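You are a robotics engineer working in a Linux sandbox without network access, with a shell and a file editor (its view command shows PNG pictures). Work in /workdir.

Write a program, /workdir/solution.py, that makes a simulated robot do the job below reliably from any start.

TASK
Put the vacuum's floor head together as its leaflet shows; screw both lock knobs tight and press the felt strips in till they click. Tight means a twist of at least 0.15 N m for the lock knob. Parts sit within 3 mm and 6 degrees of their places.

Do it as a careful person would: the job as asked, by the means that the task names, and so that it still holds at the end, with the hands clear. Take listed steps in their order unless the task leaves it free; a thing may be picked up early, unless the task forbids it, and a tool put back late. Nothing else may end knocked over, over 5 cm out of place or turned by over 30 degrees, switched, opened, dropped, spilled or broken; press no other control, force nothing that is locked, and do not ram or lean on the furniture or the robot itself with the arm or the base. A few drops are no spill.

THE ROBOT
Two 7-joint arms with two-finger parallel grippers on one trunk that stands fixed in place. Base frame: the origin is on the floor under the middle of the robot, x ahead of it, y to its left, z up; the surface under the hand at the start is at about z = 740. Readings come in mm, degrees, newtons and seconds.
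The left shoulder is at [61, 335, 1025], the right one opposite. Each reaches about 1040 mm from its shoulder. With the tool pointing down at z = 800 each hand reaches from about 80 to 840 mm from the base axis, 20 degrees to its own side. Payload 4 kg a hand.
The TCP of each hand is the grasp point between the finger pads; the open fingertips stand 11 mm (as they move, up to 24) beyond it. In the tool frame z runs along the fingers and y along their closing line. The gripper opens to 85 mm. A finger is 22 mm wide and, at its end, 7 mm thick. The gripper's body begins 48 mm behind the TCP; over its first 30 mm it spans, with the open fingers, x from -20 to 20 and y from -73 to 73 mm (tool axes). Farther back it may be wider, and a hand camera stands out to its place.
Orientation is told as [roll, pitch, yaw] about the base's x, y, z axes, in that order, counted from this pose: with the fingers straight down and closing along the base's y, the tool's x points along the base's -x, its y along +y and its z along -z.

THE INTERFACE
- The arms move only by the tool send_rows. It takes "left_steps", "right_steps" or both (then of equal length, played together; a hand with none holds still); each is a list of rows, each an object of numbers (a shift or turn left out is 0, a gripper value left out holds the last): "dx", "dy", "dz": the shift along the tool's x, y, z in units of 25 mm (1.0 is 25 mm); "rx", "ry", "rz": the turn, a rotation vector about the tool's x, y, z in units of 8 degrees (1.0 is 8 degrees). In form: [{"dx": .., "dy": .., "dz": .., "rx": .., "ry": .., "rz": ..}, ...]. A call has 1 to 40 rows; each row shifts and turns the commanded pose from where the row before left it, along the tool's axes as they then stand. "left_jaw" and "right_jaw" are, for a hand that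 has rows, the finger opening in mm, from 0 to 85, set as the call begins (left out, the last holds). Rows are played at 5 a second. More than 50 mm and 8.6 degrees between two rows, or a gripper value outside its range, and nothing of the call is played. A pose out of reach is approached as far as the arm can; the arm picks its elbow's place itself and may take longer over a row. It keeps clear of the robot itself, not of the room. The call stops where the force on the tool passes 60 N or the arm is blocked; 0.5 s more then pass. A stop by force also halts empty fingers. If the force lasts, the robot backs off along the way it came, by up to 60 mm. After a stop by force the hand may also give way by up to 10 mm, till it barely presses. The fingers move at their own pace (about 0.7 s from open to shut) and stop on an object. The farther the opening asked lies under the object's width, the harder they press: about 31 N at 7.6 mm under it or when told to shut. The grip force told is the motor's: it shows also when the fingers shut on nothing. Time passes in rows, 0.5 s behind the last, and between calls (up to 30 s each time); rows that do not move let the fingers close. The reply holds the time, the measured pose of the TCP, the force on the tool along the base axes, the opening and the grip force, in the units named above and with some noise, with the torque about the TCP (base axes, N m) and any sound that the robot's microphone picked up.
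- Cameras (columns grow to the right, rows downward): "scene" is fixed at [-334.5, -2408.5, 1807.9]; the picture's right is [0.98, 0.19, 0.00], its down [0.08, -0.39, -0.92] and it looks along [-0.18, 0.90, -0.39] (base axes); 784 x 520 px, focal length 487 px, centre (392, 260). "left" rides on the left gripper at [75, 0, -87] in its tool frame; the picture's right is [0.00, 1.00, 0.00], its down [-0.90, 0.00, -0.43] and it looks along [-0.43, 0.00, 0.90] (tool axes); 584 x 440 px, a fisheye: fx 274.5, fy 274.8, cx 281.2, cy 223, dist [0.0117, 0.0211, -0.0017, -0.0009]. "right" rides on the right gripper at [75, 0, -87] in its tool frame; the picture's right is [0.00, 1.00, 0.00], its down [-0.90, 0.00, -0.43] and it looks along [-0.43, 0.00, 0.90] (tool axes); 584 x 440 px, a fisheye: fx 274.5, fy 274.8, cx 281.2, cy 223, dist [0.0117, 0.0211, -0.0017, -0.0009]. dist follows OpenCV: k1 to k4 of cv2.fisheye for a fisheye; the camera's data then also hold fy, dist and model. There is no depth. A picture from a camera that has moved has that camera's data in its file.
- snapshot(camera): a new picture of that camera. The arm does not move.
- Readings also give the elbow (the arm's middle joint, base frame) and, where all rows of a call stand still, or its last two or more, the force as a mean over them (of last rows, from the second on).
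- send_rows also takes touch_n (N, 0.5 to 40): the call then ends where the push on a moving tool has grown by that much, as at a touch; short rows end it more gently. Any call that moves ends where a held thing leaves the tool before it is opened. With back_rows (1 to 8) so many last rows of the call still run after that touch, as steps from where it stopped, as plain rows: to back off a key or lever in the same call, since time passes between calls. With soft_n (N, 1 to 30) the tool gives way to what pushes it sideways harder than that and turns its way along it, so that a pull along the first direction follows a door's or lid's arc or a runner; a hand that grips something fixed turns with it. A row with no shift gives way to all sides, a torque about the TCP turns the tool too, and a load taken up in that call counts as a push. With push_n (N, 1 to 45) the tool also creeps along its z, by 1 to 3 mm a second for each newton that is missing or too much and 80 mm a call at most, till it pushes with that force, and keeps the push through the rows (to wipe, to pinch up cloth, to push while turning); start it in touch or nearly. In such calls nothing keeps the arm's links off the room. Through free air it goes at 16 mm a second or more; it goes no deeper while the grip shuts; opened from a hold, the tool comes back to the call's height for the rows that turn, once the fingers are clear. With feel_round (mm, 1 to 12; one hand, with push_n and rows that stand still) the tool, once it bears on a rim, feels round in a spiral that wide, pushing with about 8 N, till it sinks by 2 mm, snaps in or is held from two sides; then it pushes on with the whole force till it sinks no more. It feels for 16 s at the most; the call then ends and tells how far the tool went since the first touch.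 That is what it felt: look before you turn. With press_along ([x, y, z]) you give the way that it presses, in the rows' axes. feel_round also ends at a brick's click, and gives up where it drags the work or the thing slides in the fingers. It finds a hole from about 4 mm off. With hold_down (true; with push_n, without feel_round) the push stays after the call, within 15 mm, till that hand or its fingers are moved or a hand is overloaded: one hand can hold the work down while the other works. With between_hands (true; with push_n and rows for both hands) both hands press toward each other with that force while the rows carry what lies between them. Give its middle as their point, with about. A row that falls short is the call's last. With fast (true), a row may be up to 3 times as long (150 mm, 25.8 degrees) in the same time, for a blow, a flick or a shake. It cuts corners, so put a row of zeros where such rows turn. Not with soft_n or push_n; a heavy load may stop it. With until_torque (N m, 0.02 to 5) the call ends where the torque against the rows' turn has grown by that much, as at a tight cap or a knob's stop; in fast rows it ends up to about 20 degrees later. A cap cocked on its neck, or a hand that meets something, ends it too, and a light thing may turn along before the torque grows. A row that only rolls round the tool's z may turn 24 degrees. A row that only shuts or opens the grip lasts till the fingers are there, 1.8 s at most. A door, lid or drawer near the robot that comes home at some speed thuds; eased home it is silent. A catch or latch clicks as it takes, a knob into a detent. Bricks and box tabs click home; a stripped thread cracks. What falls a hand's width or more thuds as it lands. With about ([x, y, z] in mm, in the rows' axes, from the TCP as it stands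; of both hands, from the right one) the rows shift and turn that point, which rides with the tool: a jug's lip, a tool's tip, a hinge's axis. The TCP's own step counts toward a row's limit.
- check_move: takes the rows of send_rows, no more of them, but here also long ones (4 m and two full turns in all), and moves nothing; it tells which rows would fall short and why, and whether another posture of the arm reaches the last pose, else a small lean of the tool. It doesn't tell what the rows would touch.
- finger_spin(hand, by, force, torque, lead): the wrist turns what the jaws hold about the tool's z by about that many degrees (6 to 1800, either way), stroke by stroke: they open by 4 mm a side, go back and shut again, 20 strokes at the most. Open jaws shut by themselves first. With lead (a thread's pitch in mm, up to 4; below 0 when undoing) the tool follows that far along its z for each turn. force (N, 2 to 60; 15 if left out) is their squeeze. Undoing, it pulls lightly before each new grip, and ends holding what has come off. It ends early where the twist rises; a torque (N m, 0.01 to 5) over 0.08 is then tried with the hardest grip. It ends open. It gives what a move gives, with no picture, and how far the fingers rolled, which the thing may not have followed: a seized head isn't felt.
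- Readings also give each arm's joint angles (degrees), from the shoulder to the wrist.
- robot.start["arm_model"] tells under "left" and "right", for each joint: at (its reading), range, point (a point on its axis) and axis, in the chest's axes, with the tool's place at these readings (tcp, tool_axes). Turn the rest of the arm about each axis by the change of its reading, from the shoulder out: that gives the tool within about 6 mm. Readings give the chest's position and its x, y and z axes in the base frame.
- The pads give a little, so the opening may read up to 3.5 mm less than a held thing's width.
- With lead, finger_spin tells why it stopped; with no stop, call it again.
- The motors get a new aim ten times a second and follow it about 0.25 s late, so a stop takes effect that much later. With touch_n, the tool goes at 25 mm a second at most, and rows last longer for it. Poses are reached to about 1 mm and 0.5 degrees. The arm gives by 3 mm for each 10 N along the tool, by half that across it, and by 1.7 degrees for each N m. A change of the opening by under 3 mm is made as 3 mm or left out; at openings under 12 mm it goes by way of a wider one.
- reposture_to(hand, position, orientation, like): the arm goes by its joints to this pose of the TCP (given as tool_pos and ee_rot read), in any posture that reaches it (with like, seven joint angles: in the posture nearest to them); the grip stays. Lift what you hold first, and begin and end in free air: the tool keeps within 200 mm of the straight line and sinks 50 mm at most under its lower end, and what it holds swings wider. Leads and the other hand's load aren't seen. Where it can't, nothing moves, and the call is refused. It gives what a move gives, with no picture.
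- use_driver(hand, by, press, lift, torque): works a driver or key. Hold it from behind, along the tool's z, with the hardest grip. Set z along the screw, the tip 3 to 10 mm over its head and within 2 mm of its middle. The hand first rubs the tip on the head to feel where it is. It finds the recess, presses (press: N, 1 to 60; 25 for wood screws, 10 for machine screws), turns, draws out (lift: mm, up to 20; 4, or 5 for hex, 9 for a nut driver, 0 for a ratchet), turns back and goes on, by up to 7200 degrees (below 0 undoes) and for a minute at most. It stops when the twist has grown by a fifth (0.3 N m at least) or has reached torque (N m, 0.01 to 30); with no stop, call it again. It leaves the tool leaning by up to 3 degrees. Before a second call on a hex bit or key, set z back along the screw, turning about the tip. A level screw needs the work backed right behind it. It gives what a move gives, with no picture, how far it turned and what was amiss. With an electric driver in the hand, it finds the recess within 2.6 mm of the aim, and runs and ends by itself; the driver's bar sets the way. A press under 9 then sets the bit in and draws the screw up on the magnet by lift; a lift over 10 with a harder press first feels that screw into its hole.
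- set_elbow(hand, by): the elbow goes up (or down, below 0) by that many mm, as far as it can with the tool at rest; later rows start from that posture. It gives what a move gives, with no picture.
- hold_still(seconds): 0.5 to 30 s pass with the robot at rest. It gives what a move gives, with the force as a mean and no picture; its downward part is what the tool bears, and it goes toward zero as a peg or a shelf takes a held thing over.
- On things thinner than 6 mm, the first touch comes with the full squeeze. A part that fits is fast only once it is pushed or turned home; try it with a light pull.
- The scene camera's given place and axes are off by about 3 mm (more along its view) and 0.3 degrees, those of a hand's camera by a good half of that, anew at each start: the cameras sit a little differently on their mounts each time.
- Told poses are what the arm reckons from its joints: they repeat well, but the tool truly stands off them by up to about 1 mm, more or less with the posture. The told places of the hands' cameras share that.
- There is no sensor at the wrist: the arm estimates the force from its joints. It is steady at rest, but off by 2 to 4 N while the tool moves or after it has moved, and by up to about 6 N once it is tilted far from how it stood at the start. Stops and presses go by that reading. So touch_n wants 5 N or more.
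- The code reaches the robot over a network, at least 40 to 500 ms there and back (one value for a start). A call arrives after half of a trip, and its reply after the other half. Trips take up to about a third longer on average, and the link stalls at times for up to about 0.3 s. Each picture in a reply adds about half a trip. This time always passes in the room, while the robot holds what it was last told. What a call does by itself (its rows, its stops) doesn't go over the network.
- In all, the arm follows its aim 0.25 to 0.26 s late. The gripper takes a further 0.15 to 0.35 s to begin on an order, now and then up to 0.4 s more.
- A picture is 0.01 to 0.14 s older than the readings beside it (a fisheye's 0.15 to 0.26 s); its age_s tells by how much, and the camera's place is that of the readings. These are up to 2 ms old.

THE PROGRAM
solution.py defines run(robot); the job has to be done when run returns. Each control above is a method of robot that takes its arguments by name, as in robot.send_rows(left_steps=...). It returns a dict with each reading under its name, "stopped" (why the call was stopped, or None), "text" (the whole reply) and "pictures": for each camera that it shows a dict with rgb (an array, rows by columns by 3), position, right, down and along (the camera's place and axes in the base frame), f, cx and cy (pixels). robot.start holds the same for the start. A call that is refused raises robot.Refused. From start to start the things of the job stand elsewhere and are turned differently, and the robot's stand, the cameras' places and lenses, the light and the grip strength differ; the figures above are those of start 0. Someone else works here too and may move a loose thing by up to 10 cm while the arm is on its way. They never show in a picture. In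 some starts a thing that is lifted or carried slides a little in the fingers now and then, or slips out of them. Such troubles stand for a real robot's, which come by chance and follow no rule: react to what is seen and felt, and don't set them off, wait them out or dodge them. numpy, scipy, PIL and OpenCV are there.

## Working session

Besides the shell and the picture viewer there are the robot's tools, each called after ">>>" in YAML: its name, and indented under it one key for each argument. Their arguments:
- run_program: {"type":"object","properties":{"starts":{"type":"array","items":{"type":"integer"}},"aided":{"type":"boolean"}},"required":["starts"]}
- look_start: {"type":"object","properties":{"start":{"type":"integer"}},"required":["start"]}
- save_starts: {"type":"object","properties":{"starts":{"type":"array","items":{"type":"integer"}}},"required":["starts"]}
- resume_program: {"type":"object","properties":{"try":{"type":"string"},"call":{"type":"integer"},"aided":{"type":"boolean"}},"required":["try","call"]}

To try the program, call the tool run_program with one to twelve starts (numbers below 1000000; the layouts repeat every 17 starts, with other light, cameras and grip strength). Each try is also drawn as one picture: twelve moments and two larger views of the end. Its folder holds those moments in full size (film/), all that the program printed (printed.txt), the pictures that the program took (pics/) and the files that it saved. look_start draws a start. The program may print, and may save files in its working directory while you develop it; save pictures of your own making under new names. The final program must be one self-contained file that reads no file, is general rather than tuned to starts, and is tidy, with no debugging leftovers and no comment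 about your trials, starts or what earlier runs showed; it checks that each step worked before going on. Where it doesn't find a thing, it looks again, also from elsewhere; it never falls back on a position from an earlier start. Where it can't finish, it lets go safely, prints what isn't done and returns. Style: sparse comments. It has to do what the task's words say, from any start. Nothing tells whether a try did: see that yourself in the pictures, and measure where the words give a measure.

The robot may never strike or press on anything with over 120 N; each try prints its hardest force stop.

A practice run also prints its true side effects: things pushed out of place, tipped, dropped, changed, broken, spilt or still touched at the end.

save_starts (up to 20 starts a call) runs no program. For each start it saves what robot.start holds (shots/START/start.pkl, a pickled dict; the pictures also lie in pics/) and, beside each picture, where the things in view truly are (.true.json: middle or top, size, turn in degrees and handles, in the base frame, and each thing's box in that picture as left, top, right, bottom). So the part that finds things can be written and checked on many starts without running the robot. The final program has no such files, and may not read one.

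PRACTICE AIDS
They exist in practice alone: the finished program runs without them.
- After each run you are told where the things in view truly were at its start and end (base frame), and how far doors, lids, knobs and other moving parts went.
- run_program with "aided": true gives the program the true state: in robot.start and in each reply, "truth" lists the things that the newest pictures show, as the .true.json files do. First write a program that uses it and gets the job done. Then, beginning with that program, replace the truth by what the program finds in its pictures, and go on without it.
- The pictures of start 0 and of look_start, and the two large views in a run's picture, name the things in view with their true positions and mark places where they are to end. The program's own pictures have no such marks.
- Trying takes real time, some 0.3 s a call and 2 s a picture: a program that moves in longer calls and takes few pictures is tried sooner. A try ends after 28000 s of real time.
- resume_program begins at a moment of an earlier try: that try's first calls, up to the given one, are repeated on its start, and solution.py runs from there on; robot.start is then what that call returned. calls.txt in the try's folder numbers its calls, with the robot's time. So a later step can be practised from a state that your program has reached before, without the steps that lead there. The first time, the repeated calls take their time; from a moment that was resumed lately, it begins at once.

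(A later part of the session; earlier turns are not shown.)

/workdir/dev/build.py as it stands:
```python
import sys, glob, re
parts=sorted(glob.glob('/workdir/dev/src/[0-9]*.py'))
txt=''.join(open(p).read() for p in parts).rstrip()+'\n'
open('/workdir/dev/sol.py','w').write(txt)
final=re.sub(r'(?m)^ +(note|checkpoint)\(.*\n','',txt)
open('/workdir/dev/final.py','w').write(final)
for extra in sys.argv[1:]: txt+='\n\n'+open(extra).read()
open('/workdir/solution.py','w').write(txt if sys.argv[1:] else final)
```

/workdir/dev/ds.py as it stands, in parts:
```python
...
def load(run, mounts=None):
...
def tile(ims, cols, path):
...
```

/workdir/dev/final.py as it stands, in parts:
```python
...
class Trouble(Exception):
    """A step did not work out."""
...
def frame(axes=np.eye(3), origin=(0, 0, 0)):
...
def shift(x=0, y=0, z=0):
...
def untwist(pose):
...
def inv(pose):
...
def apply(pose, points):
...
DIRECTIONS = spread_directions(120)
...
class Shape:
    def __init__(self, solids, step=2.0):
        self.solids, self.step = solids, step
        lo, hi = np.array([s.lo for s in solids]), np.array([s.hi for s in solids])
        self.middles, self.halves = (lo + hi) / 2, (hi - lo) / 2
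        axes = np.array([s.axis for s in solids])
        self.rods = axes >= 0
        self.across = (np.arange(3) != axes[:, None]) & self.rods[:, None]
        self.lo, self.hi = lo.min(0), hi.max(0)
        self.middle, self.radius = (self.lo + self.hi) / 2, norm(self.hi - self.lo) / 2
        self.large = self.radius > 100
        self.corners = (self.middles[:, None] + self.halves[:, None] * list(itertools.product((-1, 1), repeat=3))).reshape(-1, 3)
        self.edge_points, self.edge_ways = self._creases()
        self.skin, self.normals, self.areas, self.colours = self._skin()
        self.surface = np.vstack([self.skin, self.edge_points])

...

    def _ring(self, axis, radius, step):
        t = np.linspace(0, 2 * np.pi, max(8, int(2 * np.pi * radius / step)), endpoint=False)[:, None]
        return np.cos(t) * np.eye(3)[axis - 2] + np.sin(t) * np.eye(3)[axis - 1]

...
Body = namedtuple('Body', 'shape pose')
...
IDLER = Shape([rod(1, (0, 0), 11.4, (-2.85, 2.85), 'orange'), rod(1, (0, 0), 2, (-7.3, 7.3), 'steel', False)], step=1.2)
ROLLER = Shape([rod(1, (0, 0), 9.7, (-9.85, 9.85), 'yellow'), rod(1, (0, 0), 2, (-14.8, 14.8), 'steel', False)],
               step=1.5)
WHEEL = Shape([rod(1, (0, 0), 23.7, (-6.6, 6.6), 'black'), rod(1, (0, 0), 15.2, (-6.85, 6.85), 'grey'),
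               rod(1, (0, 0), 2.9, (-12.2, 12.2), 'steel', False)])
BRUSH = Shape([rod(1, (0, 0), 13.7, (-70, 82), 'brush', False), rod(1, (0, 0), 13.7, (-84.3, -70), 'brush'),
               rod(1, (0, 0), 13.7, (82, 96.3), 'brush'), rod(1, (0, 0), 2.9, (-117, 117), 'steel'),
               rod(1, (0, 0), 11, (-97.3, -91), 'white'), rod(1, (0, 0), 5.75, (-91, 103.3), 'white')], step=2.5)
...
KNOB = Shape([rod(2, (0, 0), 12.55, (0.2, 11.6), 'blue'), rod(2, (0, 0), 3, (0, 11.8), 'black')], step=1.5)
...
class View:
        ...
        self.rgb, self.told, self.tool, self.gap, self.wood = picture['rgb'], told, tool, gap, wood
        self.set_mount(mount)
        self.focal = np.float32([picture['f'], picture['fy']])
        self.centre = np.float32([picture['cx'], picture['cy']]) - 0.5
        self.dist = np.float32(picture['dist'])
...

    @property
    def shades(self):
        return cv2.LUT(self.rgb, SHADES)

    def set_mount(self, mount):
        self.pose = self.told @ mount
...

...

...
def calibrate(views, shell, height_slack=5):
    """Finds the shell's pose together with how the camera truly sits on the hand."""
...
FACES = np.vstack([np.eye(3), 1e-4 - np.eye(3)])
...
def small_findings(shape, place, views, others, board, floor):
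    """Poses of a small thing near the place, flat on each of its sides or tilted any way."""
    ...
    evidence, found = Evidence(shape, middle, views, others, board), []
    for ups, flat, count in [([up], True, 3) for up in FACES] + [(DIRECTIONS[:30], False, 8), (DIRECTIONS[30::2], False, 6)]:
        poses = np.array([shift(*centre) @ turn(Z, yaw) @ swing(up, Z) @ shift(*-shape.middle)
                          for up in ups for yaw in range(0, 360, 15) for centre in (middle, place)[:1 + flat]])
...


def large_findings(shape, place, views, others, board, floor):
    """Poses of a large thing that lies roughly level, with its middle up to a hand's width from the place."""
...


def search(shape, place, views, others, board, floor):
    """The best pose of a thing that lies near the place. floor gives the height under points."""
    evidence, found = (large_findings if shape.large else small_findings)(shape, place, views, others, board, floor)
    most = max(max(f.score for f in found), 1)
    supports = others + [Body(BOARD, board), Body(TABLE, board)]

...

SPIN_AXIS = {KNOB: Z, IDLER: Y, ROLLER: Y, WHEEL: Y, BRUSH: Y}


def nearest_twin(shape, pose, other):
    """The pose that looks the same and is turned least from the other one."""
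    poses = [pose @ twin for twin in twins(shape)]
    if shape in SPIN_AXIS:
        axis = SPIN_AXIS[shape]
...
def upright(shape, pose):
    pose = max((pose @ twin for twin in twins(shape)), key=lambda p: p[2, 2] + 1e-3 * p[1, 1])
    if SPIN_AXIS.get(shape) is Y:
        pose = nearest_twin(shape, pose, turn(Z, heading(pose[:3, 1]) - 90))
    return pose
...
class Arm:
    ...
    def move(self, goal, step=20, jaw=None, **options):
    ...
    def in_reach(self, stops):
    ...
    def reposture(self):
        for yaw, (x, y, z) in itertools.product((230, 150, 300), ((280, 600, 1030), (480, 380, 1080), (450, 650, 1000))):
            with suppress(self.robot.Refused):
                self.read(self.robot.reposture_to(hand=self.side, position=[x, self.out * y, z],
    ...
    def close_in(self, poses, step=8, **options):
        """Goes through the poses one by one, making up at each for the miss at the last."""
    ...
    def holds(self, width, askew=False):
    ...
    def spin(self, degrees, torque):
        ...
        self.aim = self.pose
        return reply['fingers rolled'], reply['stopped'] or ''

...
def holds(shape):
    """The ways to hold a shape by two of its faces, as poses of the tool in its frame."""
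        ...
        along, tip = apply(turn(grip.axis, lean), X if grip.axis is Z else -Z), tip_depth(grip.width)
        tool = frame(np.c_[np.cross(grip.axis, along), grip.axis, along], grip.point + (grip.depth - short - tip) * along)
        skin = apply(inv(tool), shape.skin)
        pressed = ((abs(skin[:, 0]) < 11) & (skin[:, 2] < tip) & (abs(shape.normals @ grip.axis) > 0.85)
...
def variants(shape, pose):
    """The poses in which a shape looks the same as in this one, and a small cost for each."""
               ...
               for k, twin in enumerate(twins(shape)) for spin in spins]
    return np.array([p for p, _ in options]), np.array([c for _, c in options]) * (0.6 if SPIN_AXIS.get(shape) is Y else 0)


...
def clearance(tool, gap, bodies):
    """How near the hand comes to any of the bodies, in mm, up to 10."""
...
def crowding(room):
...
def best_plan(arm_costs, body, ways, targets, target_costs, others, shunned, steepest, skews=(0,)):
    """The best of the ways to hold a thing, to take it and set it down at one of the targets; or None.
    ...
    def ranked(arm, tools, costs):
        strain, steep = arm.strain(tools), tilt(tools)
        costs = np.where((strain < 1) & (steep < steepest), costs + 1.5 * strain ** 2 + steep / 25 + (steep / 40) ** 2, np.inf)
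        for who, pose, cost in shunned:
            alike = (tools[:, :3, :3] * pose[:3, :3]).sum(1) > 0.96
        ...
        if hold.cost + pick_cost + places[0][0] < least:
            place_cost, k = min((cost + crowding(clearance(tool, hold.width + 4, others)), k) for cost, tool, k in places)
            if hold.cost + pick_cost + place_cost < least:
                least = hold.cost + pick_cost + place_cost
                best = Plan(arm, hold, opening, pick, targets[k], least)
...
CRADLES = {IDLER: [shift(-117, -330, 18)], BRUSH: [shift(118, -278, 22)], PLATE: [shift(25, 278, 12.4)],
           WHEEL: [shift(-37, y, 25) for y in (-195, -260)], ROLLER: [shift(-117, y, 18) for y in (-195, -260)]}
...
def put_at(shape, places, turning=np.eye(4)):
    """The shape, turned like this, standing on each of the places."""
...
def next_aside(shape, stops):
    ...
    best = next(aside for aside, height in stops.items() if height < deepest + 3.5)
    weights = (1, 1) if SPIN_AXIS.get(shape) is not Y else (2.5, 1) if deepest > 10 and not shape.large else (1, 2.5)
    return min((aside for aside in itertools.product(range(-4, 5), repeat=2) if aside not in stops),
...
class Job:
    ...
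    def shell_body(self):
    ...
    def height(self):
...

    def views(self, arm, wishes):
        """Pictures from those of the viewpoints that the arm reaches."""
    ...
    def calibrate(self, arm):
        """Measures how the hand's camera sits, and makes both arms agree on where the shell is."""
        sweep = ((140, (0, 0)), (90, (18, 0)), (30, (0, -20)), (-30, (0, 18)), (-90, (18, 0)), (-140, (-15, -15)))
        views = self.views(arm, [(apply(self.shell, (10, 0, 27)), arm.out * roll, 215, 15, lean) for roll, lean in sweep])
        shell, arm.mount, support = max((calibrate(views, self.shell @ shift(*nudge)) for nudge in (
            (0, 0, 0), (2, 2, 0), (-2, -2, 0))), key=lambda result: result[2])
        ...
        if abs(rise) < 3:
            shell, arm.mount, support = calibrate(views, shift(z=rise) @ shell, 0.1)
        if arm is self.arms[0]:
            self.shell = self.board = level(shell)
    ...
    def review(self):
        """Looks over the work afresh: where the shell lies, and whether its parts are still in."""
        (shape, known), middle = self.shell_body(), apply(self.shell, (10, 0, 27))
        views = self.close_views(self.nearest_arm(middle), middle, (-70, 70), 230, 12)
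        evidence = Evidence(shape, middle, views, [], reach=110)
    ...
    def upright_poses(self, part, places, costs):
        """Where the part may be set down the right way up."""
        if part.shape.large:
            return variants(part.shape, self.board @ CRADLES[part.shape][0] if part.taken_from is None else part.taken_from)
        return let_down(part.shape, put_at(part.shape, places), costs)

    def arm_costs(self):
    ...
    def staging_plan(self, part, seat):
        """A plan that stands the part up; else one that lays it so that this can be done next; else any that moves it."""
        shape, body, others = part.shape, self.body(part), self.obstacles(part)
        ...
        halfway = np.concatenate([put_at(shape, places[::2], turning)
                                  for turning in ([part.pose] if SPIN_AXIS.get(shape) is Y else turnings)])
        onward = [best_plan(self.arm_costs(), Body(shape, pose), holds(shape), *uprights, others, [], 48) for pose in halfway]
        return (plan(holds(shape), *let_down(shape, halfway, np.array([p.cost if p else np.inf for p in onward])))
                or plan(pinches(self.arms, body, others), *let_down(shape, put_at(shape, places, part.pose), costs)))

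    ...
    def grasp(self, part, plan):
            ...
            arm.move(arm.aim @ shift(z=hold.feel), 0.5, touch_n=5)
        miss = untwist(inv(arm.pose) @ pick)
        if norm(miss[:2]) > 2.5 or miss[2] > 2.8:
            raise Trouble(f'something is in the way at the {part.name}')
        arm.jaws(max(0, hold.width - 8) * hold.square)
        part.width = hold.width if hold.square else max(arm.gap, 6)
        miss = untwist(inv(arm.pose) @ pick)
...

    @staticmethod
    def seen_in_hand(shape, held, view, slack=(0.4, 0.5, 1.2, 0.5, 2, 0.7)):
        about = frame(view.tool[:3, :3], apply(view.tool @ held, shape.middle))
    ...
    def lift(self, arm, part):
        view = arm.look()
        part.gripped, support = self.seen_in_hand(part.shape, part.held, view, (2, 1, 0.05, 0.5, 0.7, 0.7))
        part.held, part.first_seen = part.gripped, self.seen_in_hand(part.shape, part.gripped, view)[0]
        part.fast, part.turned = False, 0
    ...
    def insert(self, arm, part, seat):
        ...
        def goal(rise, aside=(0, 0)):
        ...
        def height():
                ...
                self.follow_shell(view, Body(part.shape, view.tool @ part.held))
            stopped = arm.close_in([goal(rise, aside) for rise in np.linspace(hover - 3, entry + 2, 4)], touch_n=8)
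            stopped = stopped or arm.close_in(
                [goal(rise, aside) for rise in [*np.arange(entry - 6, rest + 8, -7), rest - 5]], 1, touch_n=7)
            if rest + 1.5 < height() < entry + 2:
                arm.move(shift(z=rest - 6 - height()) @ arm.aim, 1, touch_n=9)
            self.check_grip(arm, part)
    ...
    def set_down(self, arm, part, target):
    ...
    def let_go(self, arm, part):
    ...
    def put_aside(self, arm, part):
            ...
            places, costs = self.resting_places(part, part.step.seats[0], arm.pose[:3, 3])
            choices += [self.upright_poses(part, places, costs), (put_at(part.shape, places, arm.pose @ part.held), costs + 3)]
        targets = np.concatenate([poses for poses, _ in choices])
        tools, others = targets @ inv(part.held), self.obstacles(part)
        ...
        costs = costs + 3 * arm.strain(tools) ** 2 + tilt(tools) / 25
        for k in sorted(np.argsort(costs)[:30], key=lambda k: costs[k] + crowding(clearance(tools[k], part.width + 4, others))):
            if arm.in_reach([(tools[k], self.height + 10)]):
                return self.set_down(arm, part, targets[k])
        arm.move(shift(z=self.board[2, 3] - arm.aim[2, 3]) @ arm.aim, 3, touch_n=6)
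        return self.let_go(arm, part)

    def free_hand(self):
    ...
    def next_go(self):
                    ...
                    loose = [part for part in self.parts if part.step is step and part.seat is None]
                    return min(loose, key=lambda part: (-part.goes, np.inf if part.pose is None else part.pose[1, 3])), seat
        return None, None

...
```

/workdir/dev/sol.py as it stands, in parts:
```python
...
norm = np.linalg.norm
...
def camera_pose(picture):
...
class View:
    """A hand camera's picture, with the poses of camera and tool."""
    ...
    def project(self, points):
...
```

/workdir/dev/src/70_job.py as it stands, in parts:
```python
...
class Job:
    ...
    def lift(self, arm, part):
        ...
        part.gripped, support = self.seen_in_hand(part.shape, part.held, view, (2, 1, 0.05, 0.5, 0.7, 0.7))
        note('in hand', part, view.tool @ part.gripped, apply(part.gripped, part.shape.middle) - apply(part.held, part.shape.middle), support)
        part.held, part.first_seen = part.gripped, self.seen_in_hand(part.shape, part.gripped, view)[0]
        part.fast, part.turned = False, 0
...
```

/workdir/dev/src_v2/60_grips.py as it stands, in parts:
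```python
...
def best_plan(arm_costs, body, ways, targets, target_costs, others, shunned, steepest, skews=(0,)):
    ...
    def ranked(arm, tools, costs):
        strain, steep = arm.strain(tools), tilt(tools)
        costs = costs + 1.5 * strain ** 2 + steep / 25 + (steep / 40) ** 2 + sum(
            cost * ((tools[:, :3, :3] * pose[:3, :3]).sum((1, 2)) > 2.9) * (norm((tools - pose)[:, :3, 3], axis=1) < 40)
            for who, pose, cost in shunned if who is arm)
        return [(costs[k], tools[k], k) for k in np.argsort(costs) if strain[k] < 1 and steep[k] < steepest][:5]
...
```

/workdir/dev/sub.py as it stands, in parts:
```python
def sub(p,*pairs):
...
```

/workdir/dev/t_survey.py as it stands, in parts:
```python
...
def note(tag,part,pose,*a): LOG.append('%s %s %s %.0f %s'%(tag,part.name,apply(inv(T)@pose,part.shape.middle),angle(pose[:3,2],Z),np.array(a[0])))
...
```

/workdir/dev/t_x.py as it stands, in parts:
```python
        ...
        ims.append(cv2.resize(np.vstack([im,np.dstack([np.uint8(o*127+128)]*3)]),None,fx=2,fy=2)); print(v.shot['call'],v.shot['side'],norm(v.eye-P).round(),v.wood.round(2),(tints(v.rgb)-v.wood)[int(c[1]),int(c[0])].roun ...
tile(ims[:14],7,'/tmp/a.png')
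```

```bash
cd /workdir/dev; python3 - <<'EOF'
from sub import sub
sub('20_shapes.py',
("""        self.corners = (self.middles[:, None] + self.halves[:, None] * list(itertools.product((-1, 1), repeat=3))).reshape(-1, 3)
""","""        signs = list(itertools.product((-1, 1), repeat=3))
        self.corners = (self.middles[:, None] + self.halves[:, None] * signs).reshape(-1, 3)
"""),
("    def _ring(self, axis, radius, step):","    @staticmethod\n    def _ring(axis, radius, step):"))
sub('40_find.py',
("""    for ups, flat, count in [([up], True, 3) for up in FACES] + [(DIRECTIONS[:30], False, 8), (DIRECTIONS[30::2], False, 6)]:
""","""    tilted = [(DIRECTIONS[:30], False, 8), (DIRECTIONS[30::2], False, 6)]
    for ups, flat, count in [([up], True, 3) for up in FACES] + tilted:
"""),
("def large_findings(shape, place, views, others, board, floor):","def large_findings(shape, place, views, others, board):"),
("""    evidence, found = (large_findings if shape.large else small_findings)(shape, place, views, others, board, floor)
""","""    if shape.large:
        evidence, found = large_findings(shape, place, views, others, board)
    else:
        evidence, found = small_findings(shape, place, views, others, board, floor)
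"""))
sub('50_arm.py',
("""        for yaw, (x, y, z) in itertools.product((230, 150, 300), ((280, 600, 1030), (480, 380, 1080), (450, 650, 1000))):
""","""        places = (280, 600, 1030), (480, 380, 1080), (450, 650, 1000)
        for yaw, (x, y, z) in itertools.product((230, 150, 300), places):
"""),
("return reply['fingers rolled'], ","return reply.get('fingers rolled', 0), "))
sub('60_grips.py',
("""        tool = frame(np.c_[np.cross(grip.axis, along), grip.axis, along], grip.point + (grip.depth - short - tip) * along)
""","""        axes = np.c_[np.cross(grip.axis, along), grip.axis, along]
        tool = frame(axes, grip.point + (grip.depth - short - tip) * along)
"""),
("""    return np.array([p for p, _ in options]), np.array([c for _, c in options]) * (0.6 if SPIN_AXIS.get(shape) is Y else 0)
""","""    poses, changes = map(np.array, zip(*options))
    return poses, changes * (0.6 if rolls(shape) else 0)
"""),
("""        costs = np.where((strain < 1) & (steep < steepest), costs + 1.5 * strain ** 2 + steep / 25 + (steep / 40) ** 2, np.inf)
""","""        costs = costs + 1.5 * strain ** 2 + steep / 25 + (steep / 40) ** 2
        costs[(strain >= 1) | (steep >= steepest)] = np.inf
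"""),
("""            place_cost, k = min((cost + crowding(clearance(tool, hold.width + 4, others)), k) for cost, tool, k in places)
""","""            place_cost, k = min((cost + crowding(clearance(tool, hold.width + 4, others)), k)
                                for cost, tool, k in places)
"""))
sub('40_find.py',
("""SPIN_AXIS = {KNOB: Z, IDLER: Y, ROLLER: Y, WHEEL: Y, BRUSH: Y}

""","""SPIN_AXIS = {KNOB: Z, IDLER: Y, ROLLER: Y, WHEEL: Y, BRUSH: Y}


def has_axle(shape):
    return SPIN_AXIS.get(shape) is Y

"""),
("    if SPIN_AXIS.get(shape) is Y:\n        pose = nearest","    if has_axle(shape):\n        pose = nearest"))
sub('60_grips.py',("rolls(shape)","has_axle(shape)"))
sub('70_job.py',
("(1, 1) if SPIN_AXIS.get(shape) is not Y else","(1, 1) if not has_axle(shape) else"),
("[part.pose] if SPIN_AXIS.get(shape) is Y else turnings","[part.pose] if has_axle(shape) else turnings"),
("""        views = self.views(arm, [(apply(self.shell, (10, 0, 27)), arm.out * roll, 215, 15, lean) for roll, lean in sweep])
""","""        views = self.views(arm, [(self.middle, arm.out * roll, 215, 15, lean) for roll, lean in sweep])
"""),
("""    def views(self, arm, wishes):""","""    @property
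    def middle(self):
        return apply(self.shell, (10, 0, 27))

    def views(self, arm, wishes):"""),
("""        (shape, known), middle = self.shell_body(), apply(self.shell, (10, 0, 27))
""","""        (shape, known), middle = self.shell_body(), self.middle
"""),
("""            return variants(part.shape, self.board @ CRADLES[part.shape][0] if part.taken_from is None else part.taken_from)
""","""            cradle = self.board @ CRADLES[part.shape][0]
            return variants(part.shape, cradle if part.taken_from is None else part.taken_from)
"""),
('''"""A plan that stands the part up; else one that lays it so that this can be done next; else any that moves it."""''',
 '''"""A plan that stands the part up; else one that lays it ready for that; else any that moves it."""'''),
("""        onward = [best_plan(self.arm_costs(), Body(shape, pose), holds(shape), *uprights, others, [], 48) for pose in halfway]
""","""        onward = [best_plan(self.arm_costs(), Body(shape, pose), holds(shape), *uprights, others, [], 48)
                  for pose in halfway]
"""),
("""            choices += [self.upright_poses(part, places, costs), (put_at(part.shape, places, arm.pose @ part.held), costs + 3)]
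""","""            choices.append(self.upright_poses(part, places, costs))
            choices.append((put_at(part.shape, places, arm.pose @ part.held), costs + 3))
"""),
("""        for k in sorted(np.argsort(costs)[:30], key=lambda k: costs[k] + crowding(clearance(tools[k], part.width + 4, others))):
            if arm.in_reach([(tools[k], self.height + 10)]):
                return self.set_down(arm, part, targets[k])
        arm.move(shift(z=self.board[2, 3] - arm.aim[2, 3]) @ arm.aim, 3, touch_n=6)
        return self.let_go(arm, part)
""","""        for _, k in sorted((costs[k] + crowding(clearance(tools[k], part.width + 4, others)), k)
                           for k in np.argsort(costs)[:30]):
            if arm.in_reach([(tools[k], self.height + 10)]):
                self.set_down(arm, part, targets[k])
                return
        arm.move(shift(z=self.board[2, 3] - arm.aim[2, 3]) @ arm.aim, 3, touch_n=6)
        self.let_go(arm, part)
"""),
("""                    return min(loose, key=lambda part: (-part.goes, np.inf if part.pose is None else part.pose[1, 3])), seat
""","""                    return min(loose, key=lambda p: (-p.goes, np.inf if p.pose is None else p.pose[1, 3])), seat
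"""),
("""        part.gripped, support = self.seen_in_hand(part.shape, part.held, view, (2, 1, 0.05, 0.5, 0.7, 0.7))
""","""        part.gripped, _ = self.seen_in_hand(part.shape, part.held, view, (2, 1, 0.05, 0.5, 0.7, 0.7))
"""),
("apply(part.held, part.shape.middle), support)\n        part.held, part.first_seen","apply(part.held, part.shape.middle), _)\n        part.held, part.first_seen"),
("""            shell, arm.mount, support = calibrate(views, shift(z=rise) @ shell, 0.1)
""","""            shell, arm.mount, _ = calibrate(views, shift(z=rise) @ shell, 0.1)
"""),
("""            stopped = arm.close_in([goal(rise, aside) for rise in np.linspace(hover - 3, entry + 2, 4)], touch_n=8)
            stopped = stopped or arm.close_in(
                [goal(rise, aside) for rise in [*np.arange(entry - 6, rest + 8, -7), rest - 5]], 1, touch_n=7)
            note('down', aside, height(), (arm.pose - goal(0, aside))[:2, 3], stopped)
""","""            if not arm.close_in([goal(rise, aside) for rise in np.linspace(hover - 3, entry + 2, 4)], touch_n=8):
                rises = [*np.arange(entry - 6, rest + 8, -7), rest - 5]
                arm.close_in([goal(rise, aside) for rise in rises], 1, touch_n=7)
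            note('down', aside, height(), (arm.pose - goal(0, aside))[:2, 3])
"""),
("""        miss = untwist(inv(arm.pose) @ pick)
        note('gripped', arm.gap, arm.squeeze, miss)
        if not arm.holds(part.width, askew=True):
            raise Trouble(f'the {part.name} was not gripped well')
""","""        note('gripped', arm.gap, arm.squeeze, untwist(inv(arm.pose) @ pick))
        if not arm.holds(part.width, askew=True):
            raise Trouble(f'the {part.name} was not gripped well')
        miss = untwist(inv(arm.pose) @ pick)
"""))
EOF
python3 build.py; python3 lint.py; grep -n "SPIN_AXIS.get" final.py | cut -c1-140
```

```text
unused def run
2024 lines
869:    return SPIN_AXIS.get(shape) is Y
1178:        if (lean and grip.axis is SPIN_AXIS.get(shape)) or (short > 6 and lean < 30):
1226:    options = [(pose @ twin @ turn(SPIN_AXIS.get(shape, Z), spin), (k > 0) + (spin > 0))
```

>>> run_program:
  starts: [106,107,110,111,112,115,116,117]

```text
start 106: the program ran to its end; ended at 1473 s after 747 calls; force stops 0; side effects: none; picture: runs/021_start106/film.png
truly, at the start (base frame, mm): bearing block middle [326.0, 136.0, 757.0], turned -131.0 degrees; front roller middle [382.0, -185.0, 769.0], turned -90.0 degrees; rear wheel middle [462.0, -185.0, 776.0], turned -90.0 degrees; bearing block middle [376.0, 91.0, 766.0], turned 41.0 degrees; front roller middle [382.0, -250.0, 769.0], turned -90.0 degrees; rear wheel middle [462.0, -250.0, 776.0], turned -90.0 degrees; brush motor middle [377.0, -18.0, 759.0], turned -47.0 degrees; idler gear middle [382.0, -320.0, 769.0], turned -90.0 degrees; brush roll middle [617.0, -268.0, 773.0], turned -90.0 degrees; suction throat middle [557.0, -232.0, 766.0], turned 90.0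 degrees; sole plate middle [551.0, 288.0, 769.0], turned -90.0 degrees; lock knob middle [323.0, 75.0, 746.0], turned -106.0 degrees; felt strip middle [424.0, 269.0, 754.0], turned -179.0 degrees; lock knob middle [540.0, -173.0, 755.0], turned -156.0 degrees; felt strip middle [479.0, 213.0, 754.0], turned -8.0 degrees; floor head shell middle [540.0, 10.0, 778.0], turned -90.0 degrees
truly, at the end (base frame, mm): bearing block middle [482.0, 120.0, 772.0], turned -90.0 degrees; front roller middle [450.0, 79.0, 788.0], turned -90.0 degrees; rear wheel middle [590.0, 47.0, 786.0], turned -90.0 degrees; front roller middle [449.0, -60.0, 788.0], turned -91.0 degrees; rear wheel middle [589.0, -29.0, 786.0], turned -90.0 degrees; brush roll middle [481.0, 10.0, 778.0], turned -90.0 degrees; suction throat middle [533.0, 10.0, 772.0], turned -90.0 degrees; sole plate middle [527.0, 10.0, 797.0], turned -91.0 degrees; lock knob middle [549.0, 109.0, 801.0], turned -83.0 degrees; felt strip middle [518.0, 68.0, 800.0], turned 89.0 degrees; lock knob middle [547.0, -91.0, 801.0], turned 154.0 degrees; felt strip middle [517.0, -48.0, 800.0], turned -90.0 degrees

start 107: the program ran to its end; ended at 1748 s after 782 calls; force stops 0; side effects: none; picture: runs/021_start107/film.png
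truly, at the start (base frame, mm): bearing block middle [419.0, 192.0, 766.0], turned -153.0 degrees; front roller middle [432.0, -35.0, 769.0], turned -90.0 degrees; rear wheel middle [512.0, -35.0, 776.0], turned -90.0 degrees; bearing block middle [482.0, 465.0, 766.0], turned -121.0 degrees; front roller middle [432.0, -100.0, 769.0], turned -90.0 degrees; rear wheel middle [512.0, -100.0, 776.0], turned -90.0 degrees; brush motor middle [421.0, -222.0, 759.0], turned -102.0 degrees; idler gear middle [432.0, -170.0, 769.0], turned -90.0 degrees; brush roll middle [667.0, -118.0, 773.0], turned -90.0 degrees; suction throat middle [513.0, -208.0, 766.0], turned 58.0 degrees; sole plate middle [601.0, 438.0, 769.0], turned -90.0 degrees; lock knob middle [655.0, 313.0, 755.0], turned 82.0 degrees; felt strip middle [387.0, 348.0, 753.0], turned 17.0 degrees; lock knob middle [420.0, 272.0, 755.0], turned -4.0 degrees; felt strip middle [409.0, 490.0, 754.0], turned 88.0 degrees; floor head shell middle [590.0, 160.0, 778.0], turned -90.0 degrees
truly, at the end (base frame, mm): front roller middle [500.0, 229.0, 788.0], turned -91.0 degrees; rear wheel middle [639.0, 196.0, 786.0], turned -90.0 degrees; bearing block middle [532.0, 270.0, 772.0], turned -90.0 degrees; front roller middle [499.0, 89.0, 788.0], turned -91.0 degrees; rear wheel middle [639.0, 120.0, 786.0], turned -90.0 degrees; brush roll middle [532.0, 160.0, 778.0], turned -90.0 degrees; suction throat middle [582.0, 159.0, 772.0], turned -90.0 degrees; sole plate middle [577.0, 159.0, 797.0], turned -91.0 degrees; lock knob middle [598.0, 259.0, 801.0], turned 35.0 degrees; felt strip middle [566.0, 101.0, 800.0], turned -91.0 degrees; lock knob middle [597.0, 59.0, 801.0], turned -152.0 degrees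; felt strip middle [567.0, 217.0, 800.0], turned 90.0 degrees

start 110: the program ran to its end; ended at 2496 s after 1392 calls; force stops 0; side effects: none; picture: runs/021_start110/film.png
truly, at the start (base frame, mm): bearing block middle [255.0, 440.0, 751.0], turned 83.0 degrees; front roller middle [332.0, -135.0, 769.0], turned -90.0 degrees; rear wheel middle [412.0, -135.0, 776.0], turned -90.0 degrees; bearing block middle [343.0, 172.0, 766.0], turned -154.0 degrees; front roller middle [332.0, -200.0, 769.0], turned -90.0 degrees; rear wheel middle [412.0, -200.0, 776.0], turned -90.0 degrees; brush motor middle [303.0, -369.0, 754.0], turned -62.0 degrees; idler gear middle [332.0, -270.0, 769.0], turned -90.0 degrees; brush roll middle [567.0, -218.0, 773.0], turned -90.0 degrees; suction throat middle [495.0, -218.0, 766.0], turned 33.0 degrees; sole plate middle [501.0, 338.0, 769.0], turned -90.0 degrees; lock knob middle [330.0, -14.0, 755.0], turned 91.0 degrees; felt strip middle [314.0, 271.0, 754.0], turned -179.0 degrees; lock knob middle [423.0, -342.0, 755.0], turned 85.0 degrees; felt strip middle [301.0, 324.0, 754.0], turned 21.0 degrees; floor head shell middle [490.0, 60.0, 778.0], turned -90.0 degrees
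truly, at the end (base frame, mm): bearing block middle [431.0, 170.0, 772.0], turned 90.0 degrees; rear wheel middle [539.0, 97.0, 786.0], turned -90.0 degrees; bearing block middle [432.0, -51.0, 772.0], turned -90.0 degrees; front roller middle [404.0, -52.0, 768.0], turned 6.0 degrees; rear wheel middle [539.0, 21.0, 786.0], turned -90.0 degrees; brush motor middle [475.0, -10.0, 778.0], turned -90.0 degrees; idler gear middle [456.0, -35.0, 778.0], turned -90.0 degrees; brush roll middle [432.0, 60.0, 778.0], turned -90.0 degrees; suction throat middle [482.0, 59.0, 772.0], turned -90.0 degrees; sole plate middle [501.0, 338.0, 769.0], turned -90.0 degrees; lock knob middle [330.0, -14.0, 755.0], turned 91.0 degrees; felt strip middle [314.0, 271.0, 754.0], turned -179.0 degrees; lock knob middle [423.0, -342.0, 755.0], turned 85.0 degrees; felt strip middle [301.0, 324.0, 754.0], turned 21.0 degrees; new impeller middle [539.0, -720.0, 752.0], turned -90.0 degrees
Trying again: the right hand did not get there: stopped in row 6 (right hand): the held thing left the tool; the commanded pose is now the measured one
Trying again: the right hand did not get there: stopped in row 12 (right hand): the held thing left the tool; the commanded pose is now the measured one
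Trying again: the front roller was not found
Trying again: the front roller was not found
Trying again: the front roller was not found
Trying again: the front roller was not found
Trying again: the front roller was not found
Stopped: the front roller could not be put in. Not done: front roller, front roller, sole plate, lock knob, lock knob, felt strip, felt strip

start 111: the program ran to its end; ended at 1766 s after 885 calls; force stops 0; side effects: none; picture: runs/021_start111/film.png
truly, at the start (base frame, mm): bearing block middle [449.0, -165.0, 766.0], turned 178.0 degrees; front roller middle [482.0, -135.0, 769.0], turned -90.0 degrees; rear wheel middle [562.0, -135.0, 776.0], turned -90.0 degrees; bearing block middle [635.0, -192.0, 766.0], turned 54.0 degrees; front roller middle [482.0, -200.0, 769.0], turned -90.0 degrees; rear wheel middle [562.0, -200.0, 776.0], turned -90.0 degrees; brush motor middle [652.0, -339.0, 759.0], turned -145.0 degrees; idler gear middle [482.0, -270.0, 769.0], turned -90.0 degrees; brush roll middle [717.0, -218.0, 773.0], turned -90.0 degrees; suction throat middle [645.0, -145.0, 766.0], turned -90.0 degrees; sole plate middle [651.0, 338.0, 769.0], turned -90.0 degrees; lock knob middle [430.0, -256.0, 748.0], turned -157.0 degrees; felt strip middle [464.0, 361.0, 754.0], turned -179.0 degrees; lock knob middle [538.0, -299.0, 755.0], turned 107.0 degrees; felt strip middle [444.0, 181.0, 754.0], turned -24.0 degrees; floor head shell middle [640.0, 60.0, 778.0], turned -90.0 degrees
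truly, at the end (base frame, mm): bearing block middle [577.0, 169.0, 772.0], turned 90.0 degrees; front roller middle [545.0, 129.0, 788.0], turned -89.0 degrees; rear wheel middle [685.0, 97.0, 786.0], turned -90.0 degrees; front roller middle [545.0, -11.0, 788.0], turned -90.0 degrees; rear wheel middle [684.0, 21.0, 786.0], turned -90.0 degrees; brush roll middle [577.0, 59.0, 778.0], turned -90.0 degrees; suction throat middle [628.0, 59.0, 772.0], turned -90.0 degrees; sole plate middle [621.0, 59.0, 797.0], turned -90.0 degrees; lock knob middle [643.0, 159.0, 801.0], turned -91.0 degrees; felt strip middle [611.0, 117.0, 800.0], turned -89.0 degrees; lock knob middle [643.0, -41.0, 801.0], turned 44.0 degrees; felt strip middle [612.0, 1.0, 800.0], turned -89.0 degrees
Trying again: the brush motor is no longer where it was

start 112: the program ran to its end; ended at 1588 s after 798 calls; force stops 0; side effects: none; picture: runs/021_start112/film.png
truly, at the start (base frame, mm): bearing block middle [390.0, 60.0, 766.0], turned 78.0 degrees; front roller middle [432.0, -85.0, 769.0], turned -90.0 degrees; rear wheel middle [512.0, -85.0, 776.0], turned -90.0 degrees; bearing block middle [593.0, -55.0, 766.0], turned 160.0 degrees; front roller middle [432.0, -150.0, 769.0], turned -90.0 degrees; rear wheel middle [512.0, -150.0, 776.0], turned -90.0 degrees; brush motor middle [601.0, -295.0, 759.0], turned 18.0 degrees; idler gear middle [432.0, -220.0, 769.0], turned -90.0 degrees; brush roll middle [667.0, -168.0, 773.0], turned -90.0 degrees; suction throat middle [604.0, -215.0, 766.0], turned -104.0 degrees; sole plate middle [601.0, 388.0, 769.0], turned -90.0 degrees; lock knob middle [660.0, 301.0, 755.0], turned -158.0 degrees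; felt strip middle [388.0, 353.0, 754.0], turned -25.0 degrees; lock knob middle [399.0, -28.0, 755.0], turned -51.0 degrees; felt strip middle [499.0, 453.0, 754.0], turned 95.0 degrees; floor head shell middle [590.0, 110.0, 778.0], turned -90.0 degrees
truly, at the end (base frame, mm): bearing block middle [528.0, 219.0, 772.0], turned -90.0 degrees; front roller middle [496.0, 180.0, 788.0], turned -90.0 degrees; rear wheel middle [636.0, 147.0, 786.0], turned -90.0 degrees; front roller middle [496.0, 40.0, 788.0], turned -89.0 degrees; rear wheel middle [636.0, 71.0, 786.0], turned -90.0 degrees; brush roll middle [527.0, 109.0, 778.0], turned -90.0 degrees; suction throat middle [579.0, 109.0, 772.0], turned -90.0 degrees; sole plate middle [572.0, 109.0, 797.0], turned -90.0 degrees; lock knob middle [594.0, 209.0, 801.0], turned -136.0 degrees; felt strip middle [562.0, 51.0, 800.0], turned 89.0 degrees; lock knob middle [594.0, 9.0, 801.0], turned -99.0 degrees; felt strip middle [562.0, 167.0, 800.0], turned 90.0 degrees

start 115: the program ran to its end; ended at 1596 s after 772 calls; force stops 0; side effects: none; picture: runs/021_start115/film.png
truly, at the start (base frame, mm): bearing block middle [342.0, -117.0, 766.0], turned -27.0 degrees; front roller middle [382.0, -135.0, 769.0], turned -90.0 degrees; rear wheel middle [462.0, -135.0, 776.0], turned -90.0 degrees; bearing block middle [413.0, 195.0, 766.0], turned -16.0 degrees; front roller middle [382.0, -200.0, 769.0], turned -90.0 degrees; rear wheel middle [462.0, -200.0, 776.0], turned -90.0 degrees; brush motor middle [442.0, -355.0, 759.0], turned -71.0 degrees; idler gear middle [382.0, -270.0, 769.0], turned -90.0 degrees; brush roll middle [617.0, -218.0, 773.0], turned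 -90.0 degrees; suction throat middle [686.0, -250.0, 764.0], turned 113.0 degrees; sole plate middle [551.0, 338.0, 769.0], turned -90.0 degrees; lock knob middle [321.0, 206.0, 746.0], turned -140.0 degrees; felt strip middle [500.0, 377.0, 754.0], turned -88.0 degrees; lock knob middle [540.0, -290.0, 755.0], turned 86.0 degrees; felt strip middle [393.0, 384.0, 754.0], turned 113.0 degrees; floor head shell middle [540.0, 60.0, 778.0], turned -90.0 degrees
truly, at the end (base frame, mm): front roller middle [447.0, 130.0, 788.0], turned -90.0 degrees; rear wheel middle [587.0, 98.0, 786.0], turned -90.0 degrees; bearing block middle [480.0, 169.0, 772.0], turned -90.0 degrees; front roller middle [447.0, -10.0, 788.0], turned -90.0 degrees; rear wheel middle [587.0, 21.0, 786.0], turned -90.0 degrees; brush roll middle [480.0, 58.0, 778.0], turned -90.0 degrees; suction throat middle [531.0, 60.0, 772.0], turned -90.0 degrees; sole plate middle [525.0, 60.0, 797.0], turned -90.0 degrees; lock knob middle [546.0, 159.0, 801.0], turned -87.0 degrees; felt strip middle [514.0, 2.0, 800.0], turned 89.0 degrees; lock knob middle [545.0, -41.0, 801.0], turned 27.0 degrees; felt strip middle [515.0, 118.0, 800.0], turned -90.0 degrees; new impeller middle [589.0, -720.0, 752.0], turned -90.0 degrees

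start 116: the program ran to its end; ended at 1910 s after 945 calls; force stops 0; side effects: none; picture: runs/021_start116/film.png
truly, at the start (base frame, mm): bearing block middle [399.0, 111.0, 766.0], turned -63.0 degrees; front roller middle [382.0, -85.0, 769.0], turned -90.0 degrees; rear wheel middle [462.0, -85.0, 776.0], turned -90.0 degrees; bearing block middle [352.0, 349.0, 766.0], turned -13.0 degrees; front roller middle [382.0, -150.0, 769.0], turned -90.0 degrees; rear wheel middle [462.0, -150.0, 776.0], turned -90.0 degrees; brush motor middle [327.0, -303.0, 755.0], turned 137.0 degrees; idler gear middle [382.0, -220.0, 769.0], turned -90.0 degrees; brush roll middle [617.0, -168.0, 773.0], turned -90.0 degrees; suction throat middle [532.0, -243.0, 766.0], turned 145.0 degrees; sole plate middle [551.0, 388.0, 769.0], turned -90.0 degrees; lock knob middle [334.0, 270.0, 752.0], turned -121.0 degrees; felt strip middle [609.0, 311.0, 754.0], turned -125.0 degrees; lock knob middle [333.0, -218.0, 752.0], turned 23.0 degrees; felt strip middle [420.0, 486.0, 754.0], turned 68.0 degrees; floor head shell middle [540.0, 110.0, 778.0], turned -90.0 degrees
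truly, at the end (base frame, mm): front roller middle [449.0, 180.0, 788.0], turned -90.0 degrees; rear wheel middle [589.0, 148.0, 786.0], turned -90.0 degrees; front roller middle [449.0, 40.0, 788.0], turned -90.0 degrees; rear wheel middle [589.0, 73.0, 786.0], turned -90.0 degrees; brush roll middle [481.0, 112.0, 778.0], turned -90.0 degrees; suction throat middle [532.0, 110.0, 772.0], turned -90.0 degrees; sole plate middle [527.0, 110.0, 797.0], turned -90.0 degrees; lock knob middle [548.0, 210.0, 801.0], turned -99.0 degrees; felt strip middle [516.0, 52.0, 800.0], turned 90.0 degrees; lock knob middle [547.0, 10.0, 801.0], turned 95.0 degrees; felt strip middle [517.0, 168.0, 800.0], turned 90.0 degrees; new impeller middle [589.0, -670.0, 752.0], turned -90.0 degrees
Trying again: the felt strip was not gripped well

start 117: the program ran to its end; ended at 2079 s after 868 calls; force stops 0; side effects: none; picture: runs/021_start117/film.png
truly, at the start (base frame, mm): bearing block middle [421.0, 376.0, 766.0], turned 171.0 degrees; front roller middle [382.0, -135.0, 769.0], turned -90.0 degrees; rear wheel middle [462.0, -135.0, 776.0], turned -90.0 degrees; bearing block middle [373.0, -9.0, 766.0], turned -72.0 degrees; front roller middle [382.0, -200.0, 769.0], turned -90.0 degrees; rear wheel middle [462.0, -200.0, 776.0], turned -90.0 degrees; brush motor middle [360.0, -367.0, 754.0], turned -16.0 degrees; idler gear middle [382.0, -270.0, 769.0], turned -90.0 degrees; brush roll middle [617.0, -218.0, 773.0], turned -90.0 degrees; suction throat middle [395.0, 153.0, 766.0], turned -157.0 degrees; sole plate middle [551.0, 338.0, 769.0], turned -90.0 degrees; lock knob middle [332.0, 40.0, 751.0], turned 16.0 degrees; felt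 strip middle [380.0, 430.0, 754.0], turned 125.0 degrees; lock knob middle [330.0, -119.0, 748.0], turned 166.0 degrees; felt strip middle [427.0, 256.0, 754.0], turned -57.0 degrees; floor head shell middle [540.0, 60.0, 778.0], turned -90.0 degrees
truly, at the end (base frame, mm): bearing block middle [479.0, 168.0, 772.0], turned 89.0 degrees; front roller middle [447.0, 128.0, 788.0], turned -91.0 degrees; rear wheel middle [586.0, 95.0, 786.0], turned -91.0 degrees; front roller middle [445.0, -12.0, 788.0], turned -91.0 degrees; rear wheel middle [585.0, 19.0, 786.0], turned -90.0 degrees; brush roll middle [478.0, 58.0, 778.0], turned -91.0 degrees; sole plate middle [522.0, 57.0, 797.0], turned -91.0 degrees; lock knob middle [545.0, 158.0, 801.0], turned -85.0 degrees; felt strip middle [513.0, 115.0, 800.0], turned -91.0 degrees; lock knob middle [543.0, -42.0, 801.0], turned -177.0 degrees; felt strip middle [512.0, -1.0, 800.0], turned -91.0 degrees; new impeller middle [589.0, -720.0, 752.0], turned -90.0 degrees
```

```bash
cd /workdir; ls runs/021_start110; ls runs/021_start110/pics | wc -l; grep -n "left the tool\|stopped" runs/021_start110/calls.txt | head; sed -n 1,5p runs/021_start110/calls.txt | cut -c1-200; cmp solution.py dev/final.py && echo same
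```

```text
calls.txt
film
film.png
pics
printed.txt
solution.py
574
1 10.6 s send_rows
2 10.8 s check_move
3 13.8 s send_rows
4 15.5 s hold_still
5 15.6 s snapshot
same
```

View /workdir/runs/021_start110/film.png

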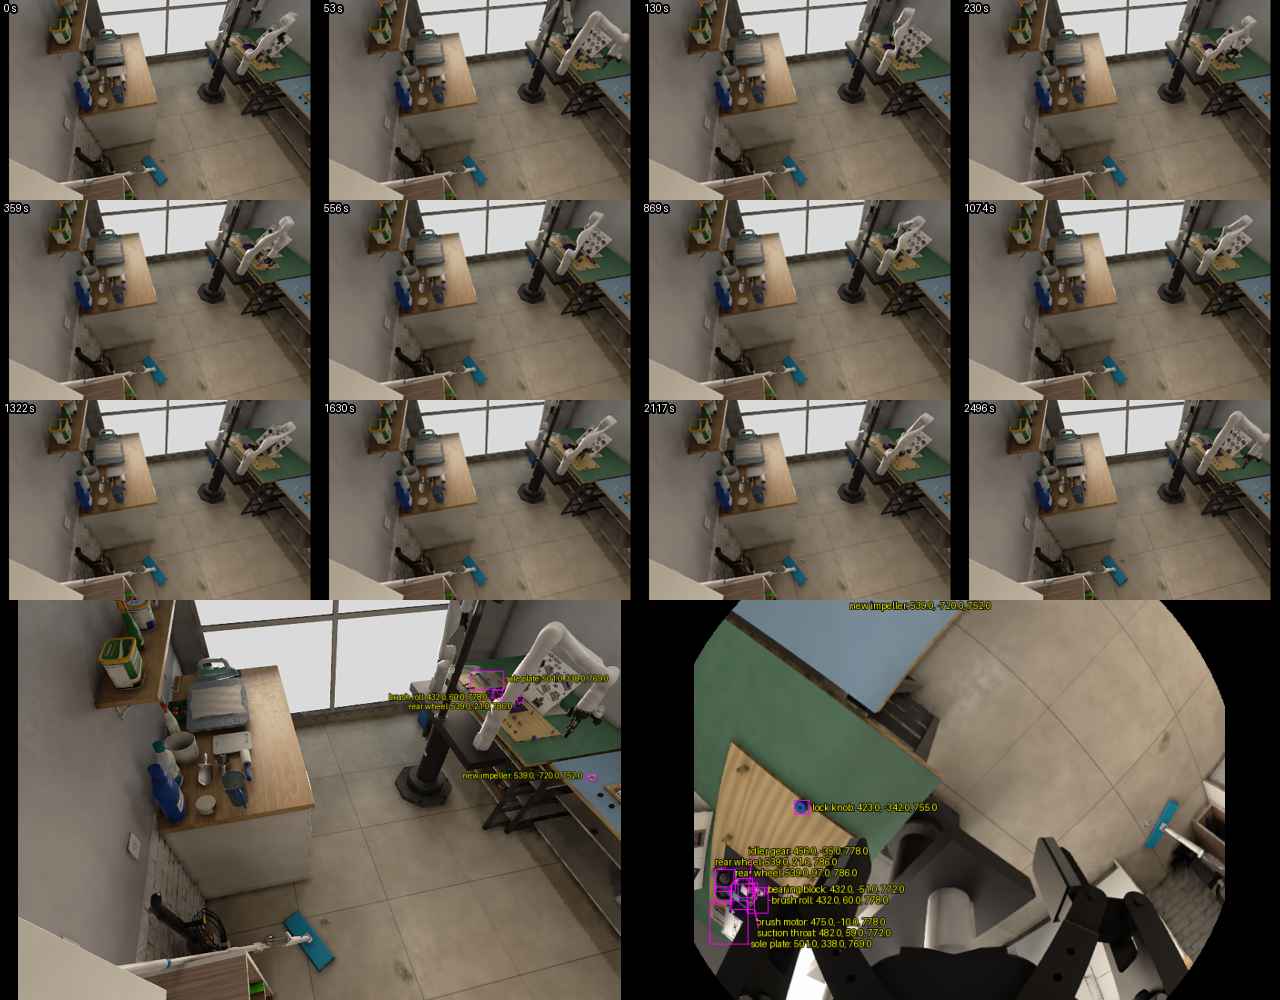

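```bash
cd /workdir/dev; cat > pics.py <<'EOF'
"""crops round a point from a run's own pictures: pics.py run x y z first last [n] [half]"""
from ds import *
import json, os
from PIL import Image
run=sys.argv[1]; p=np.array(list(map(float,sys.argv[2:5]))); a,b=map(int,sys.argv[5:7]); n=int(sys.argv[7]) if len(sys.argv)>7 else 12; half=float(sys.argv[8]) if len(sys.argv)>8 else 45
d=f'/workdir/runs/{run}/pics'; out=[]
for f in sorted((f for f in os.listdir(d) if f.endswith('.png') and 'scene' not in f),key=lambda f:int(f.split('_')[0])):
    k=int(f.split('_')[0])
    if not a<=k<=b: continue
    j=json.load(open(d+'/'+f[:-4]+'.json')); j['rgb']=np.array(Image.open(d+'/'+f).convert('RGB'))
    told=camera_pose(j); v=View(j,told,told,85,np.eye(4),np.zeros(3)); uv=v.project(p); dist=norm(v.eye-p)
    if norm(uv-v.centre)<200 and uv[1]<340 and dist<330:
        s=int(2*half*275/dist); im=cv2.resize(cv2.getRectSubPix(v.rgb,(s,s),tuple(map(float,uv))),(310,310),interpolation=cv2.INTER_CUBIC)
        cv2.putText(im,f[:-4],(3,14),0,.5,(0,255,0),1); out.append(im)
print(len(out)); out=[out[i] for i in np.linspace(0,len(out)-1,min(n,len(out))).astype(int)]
tile(out,4,'/tmp/a.png')
EOF
ls ../runs/021_start110/pics | sort -n | tail -3; python3 pics.py 021_start110 404 -40 768 80 2000 12 60
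```

```text
1456_left.png
1461_left.json
1461_left.png
89
```

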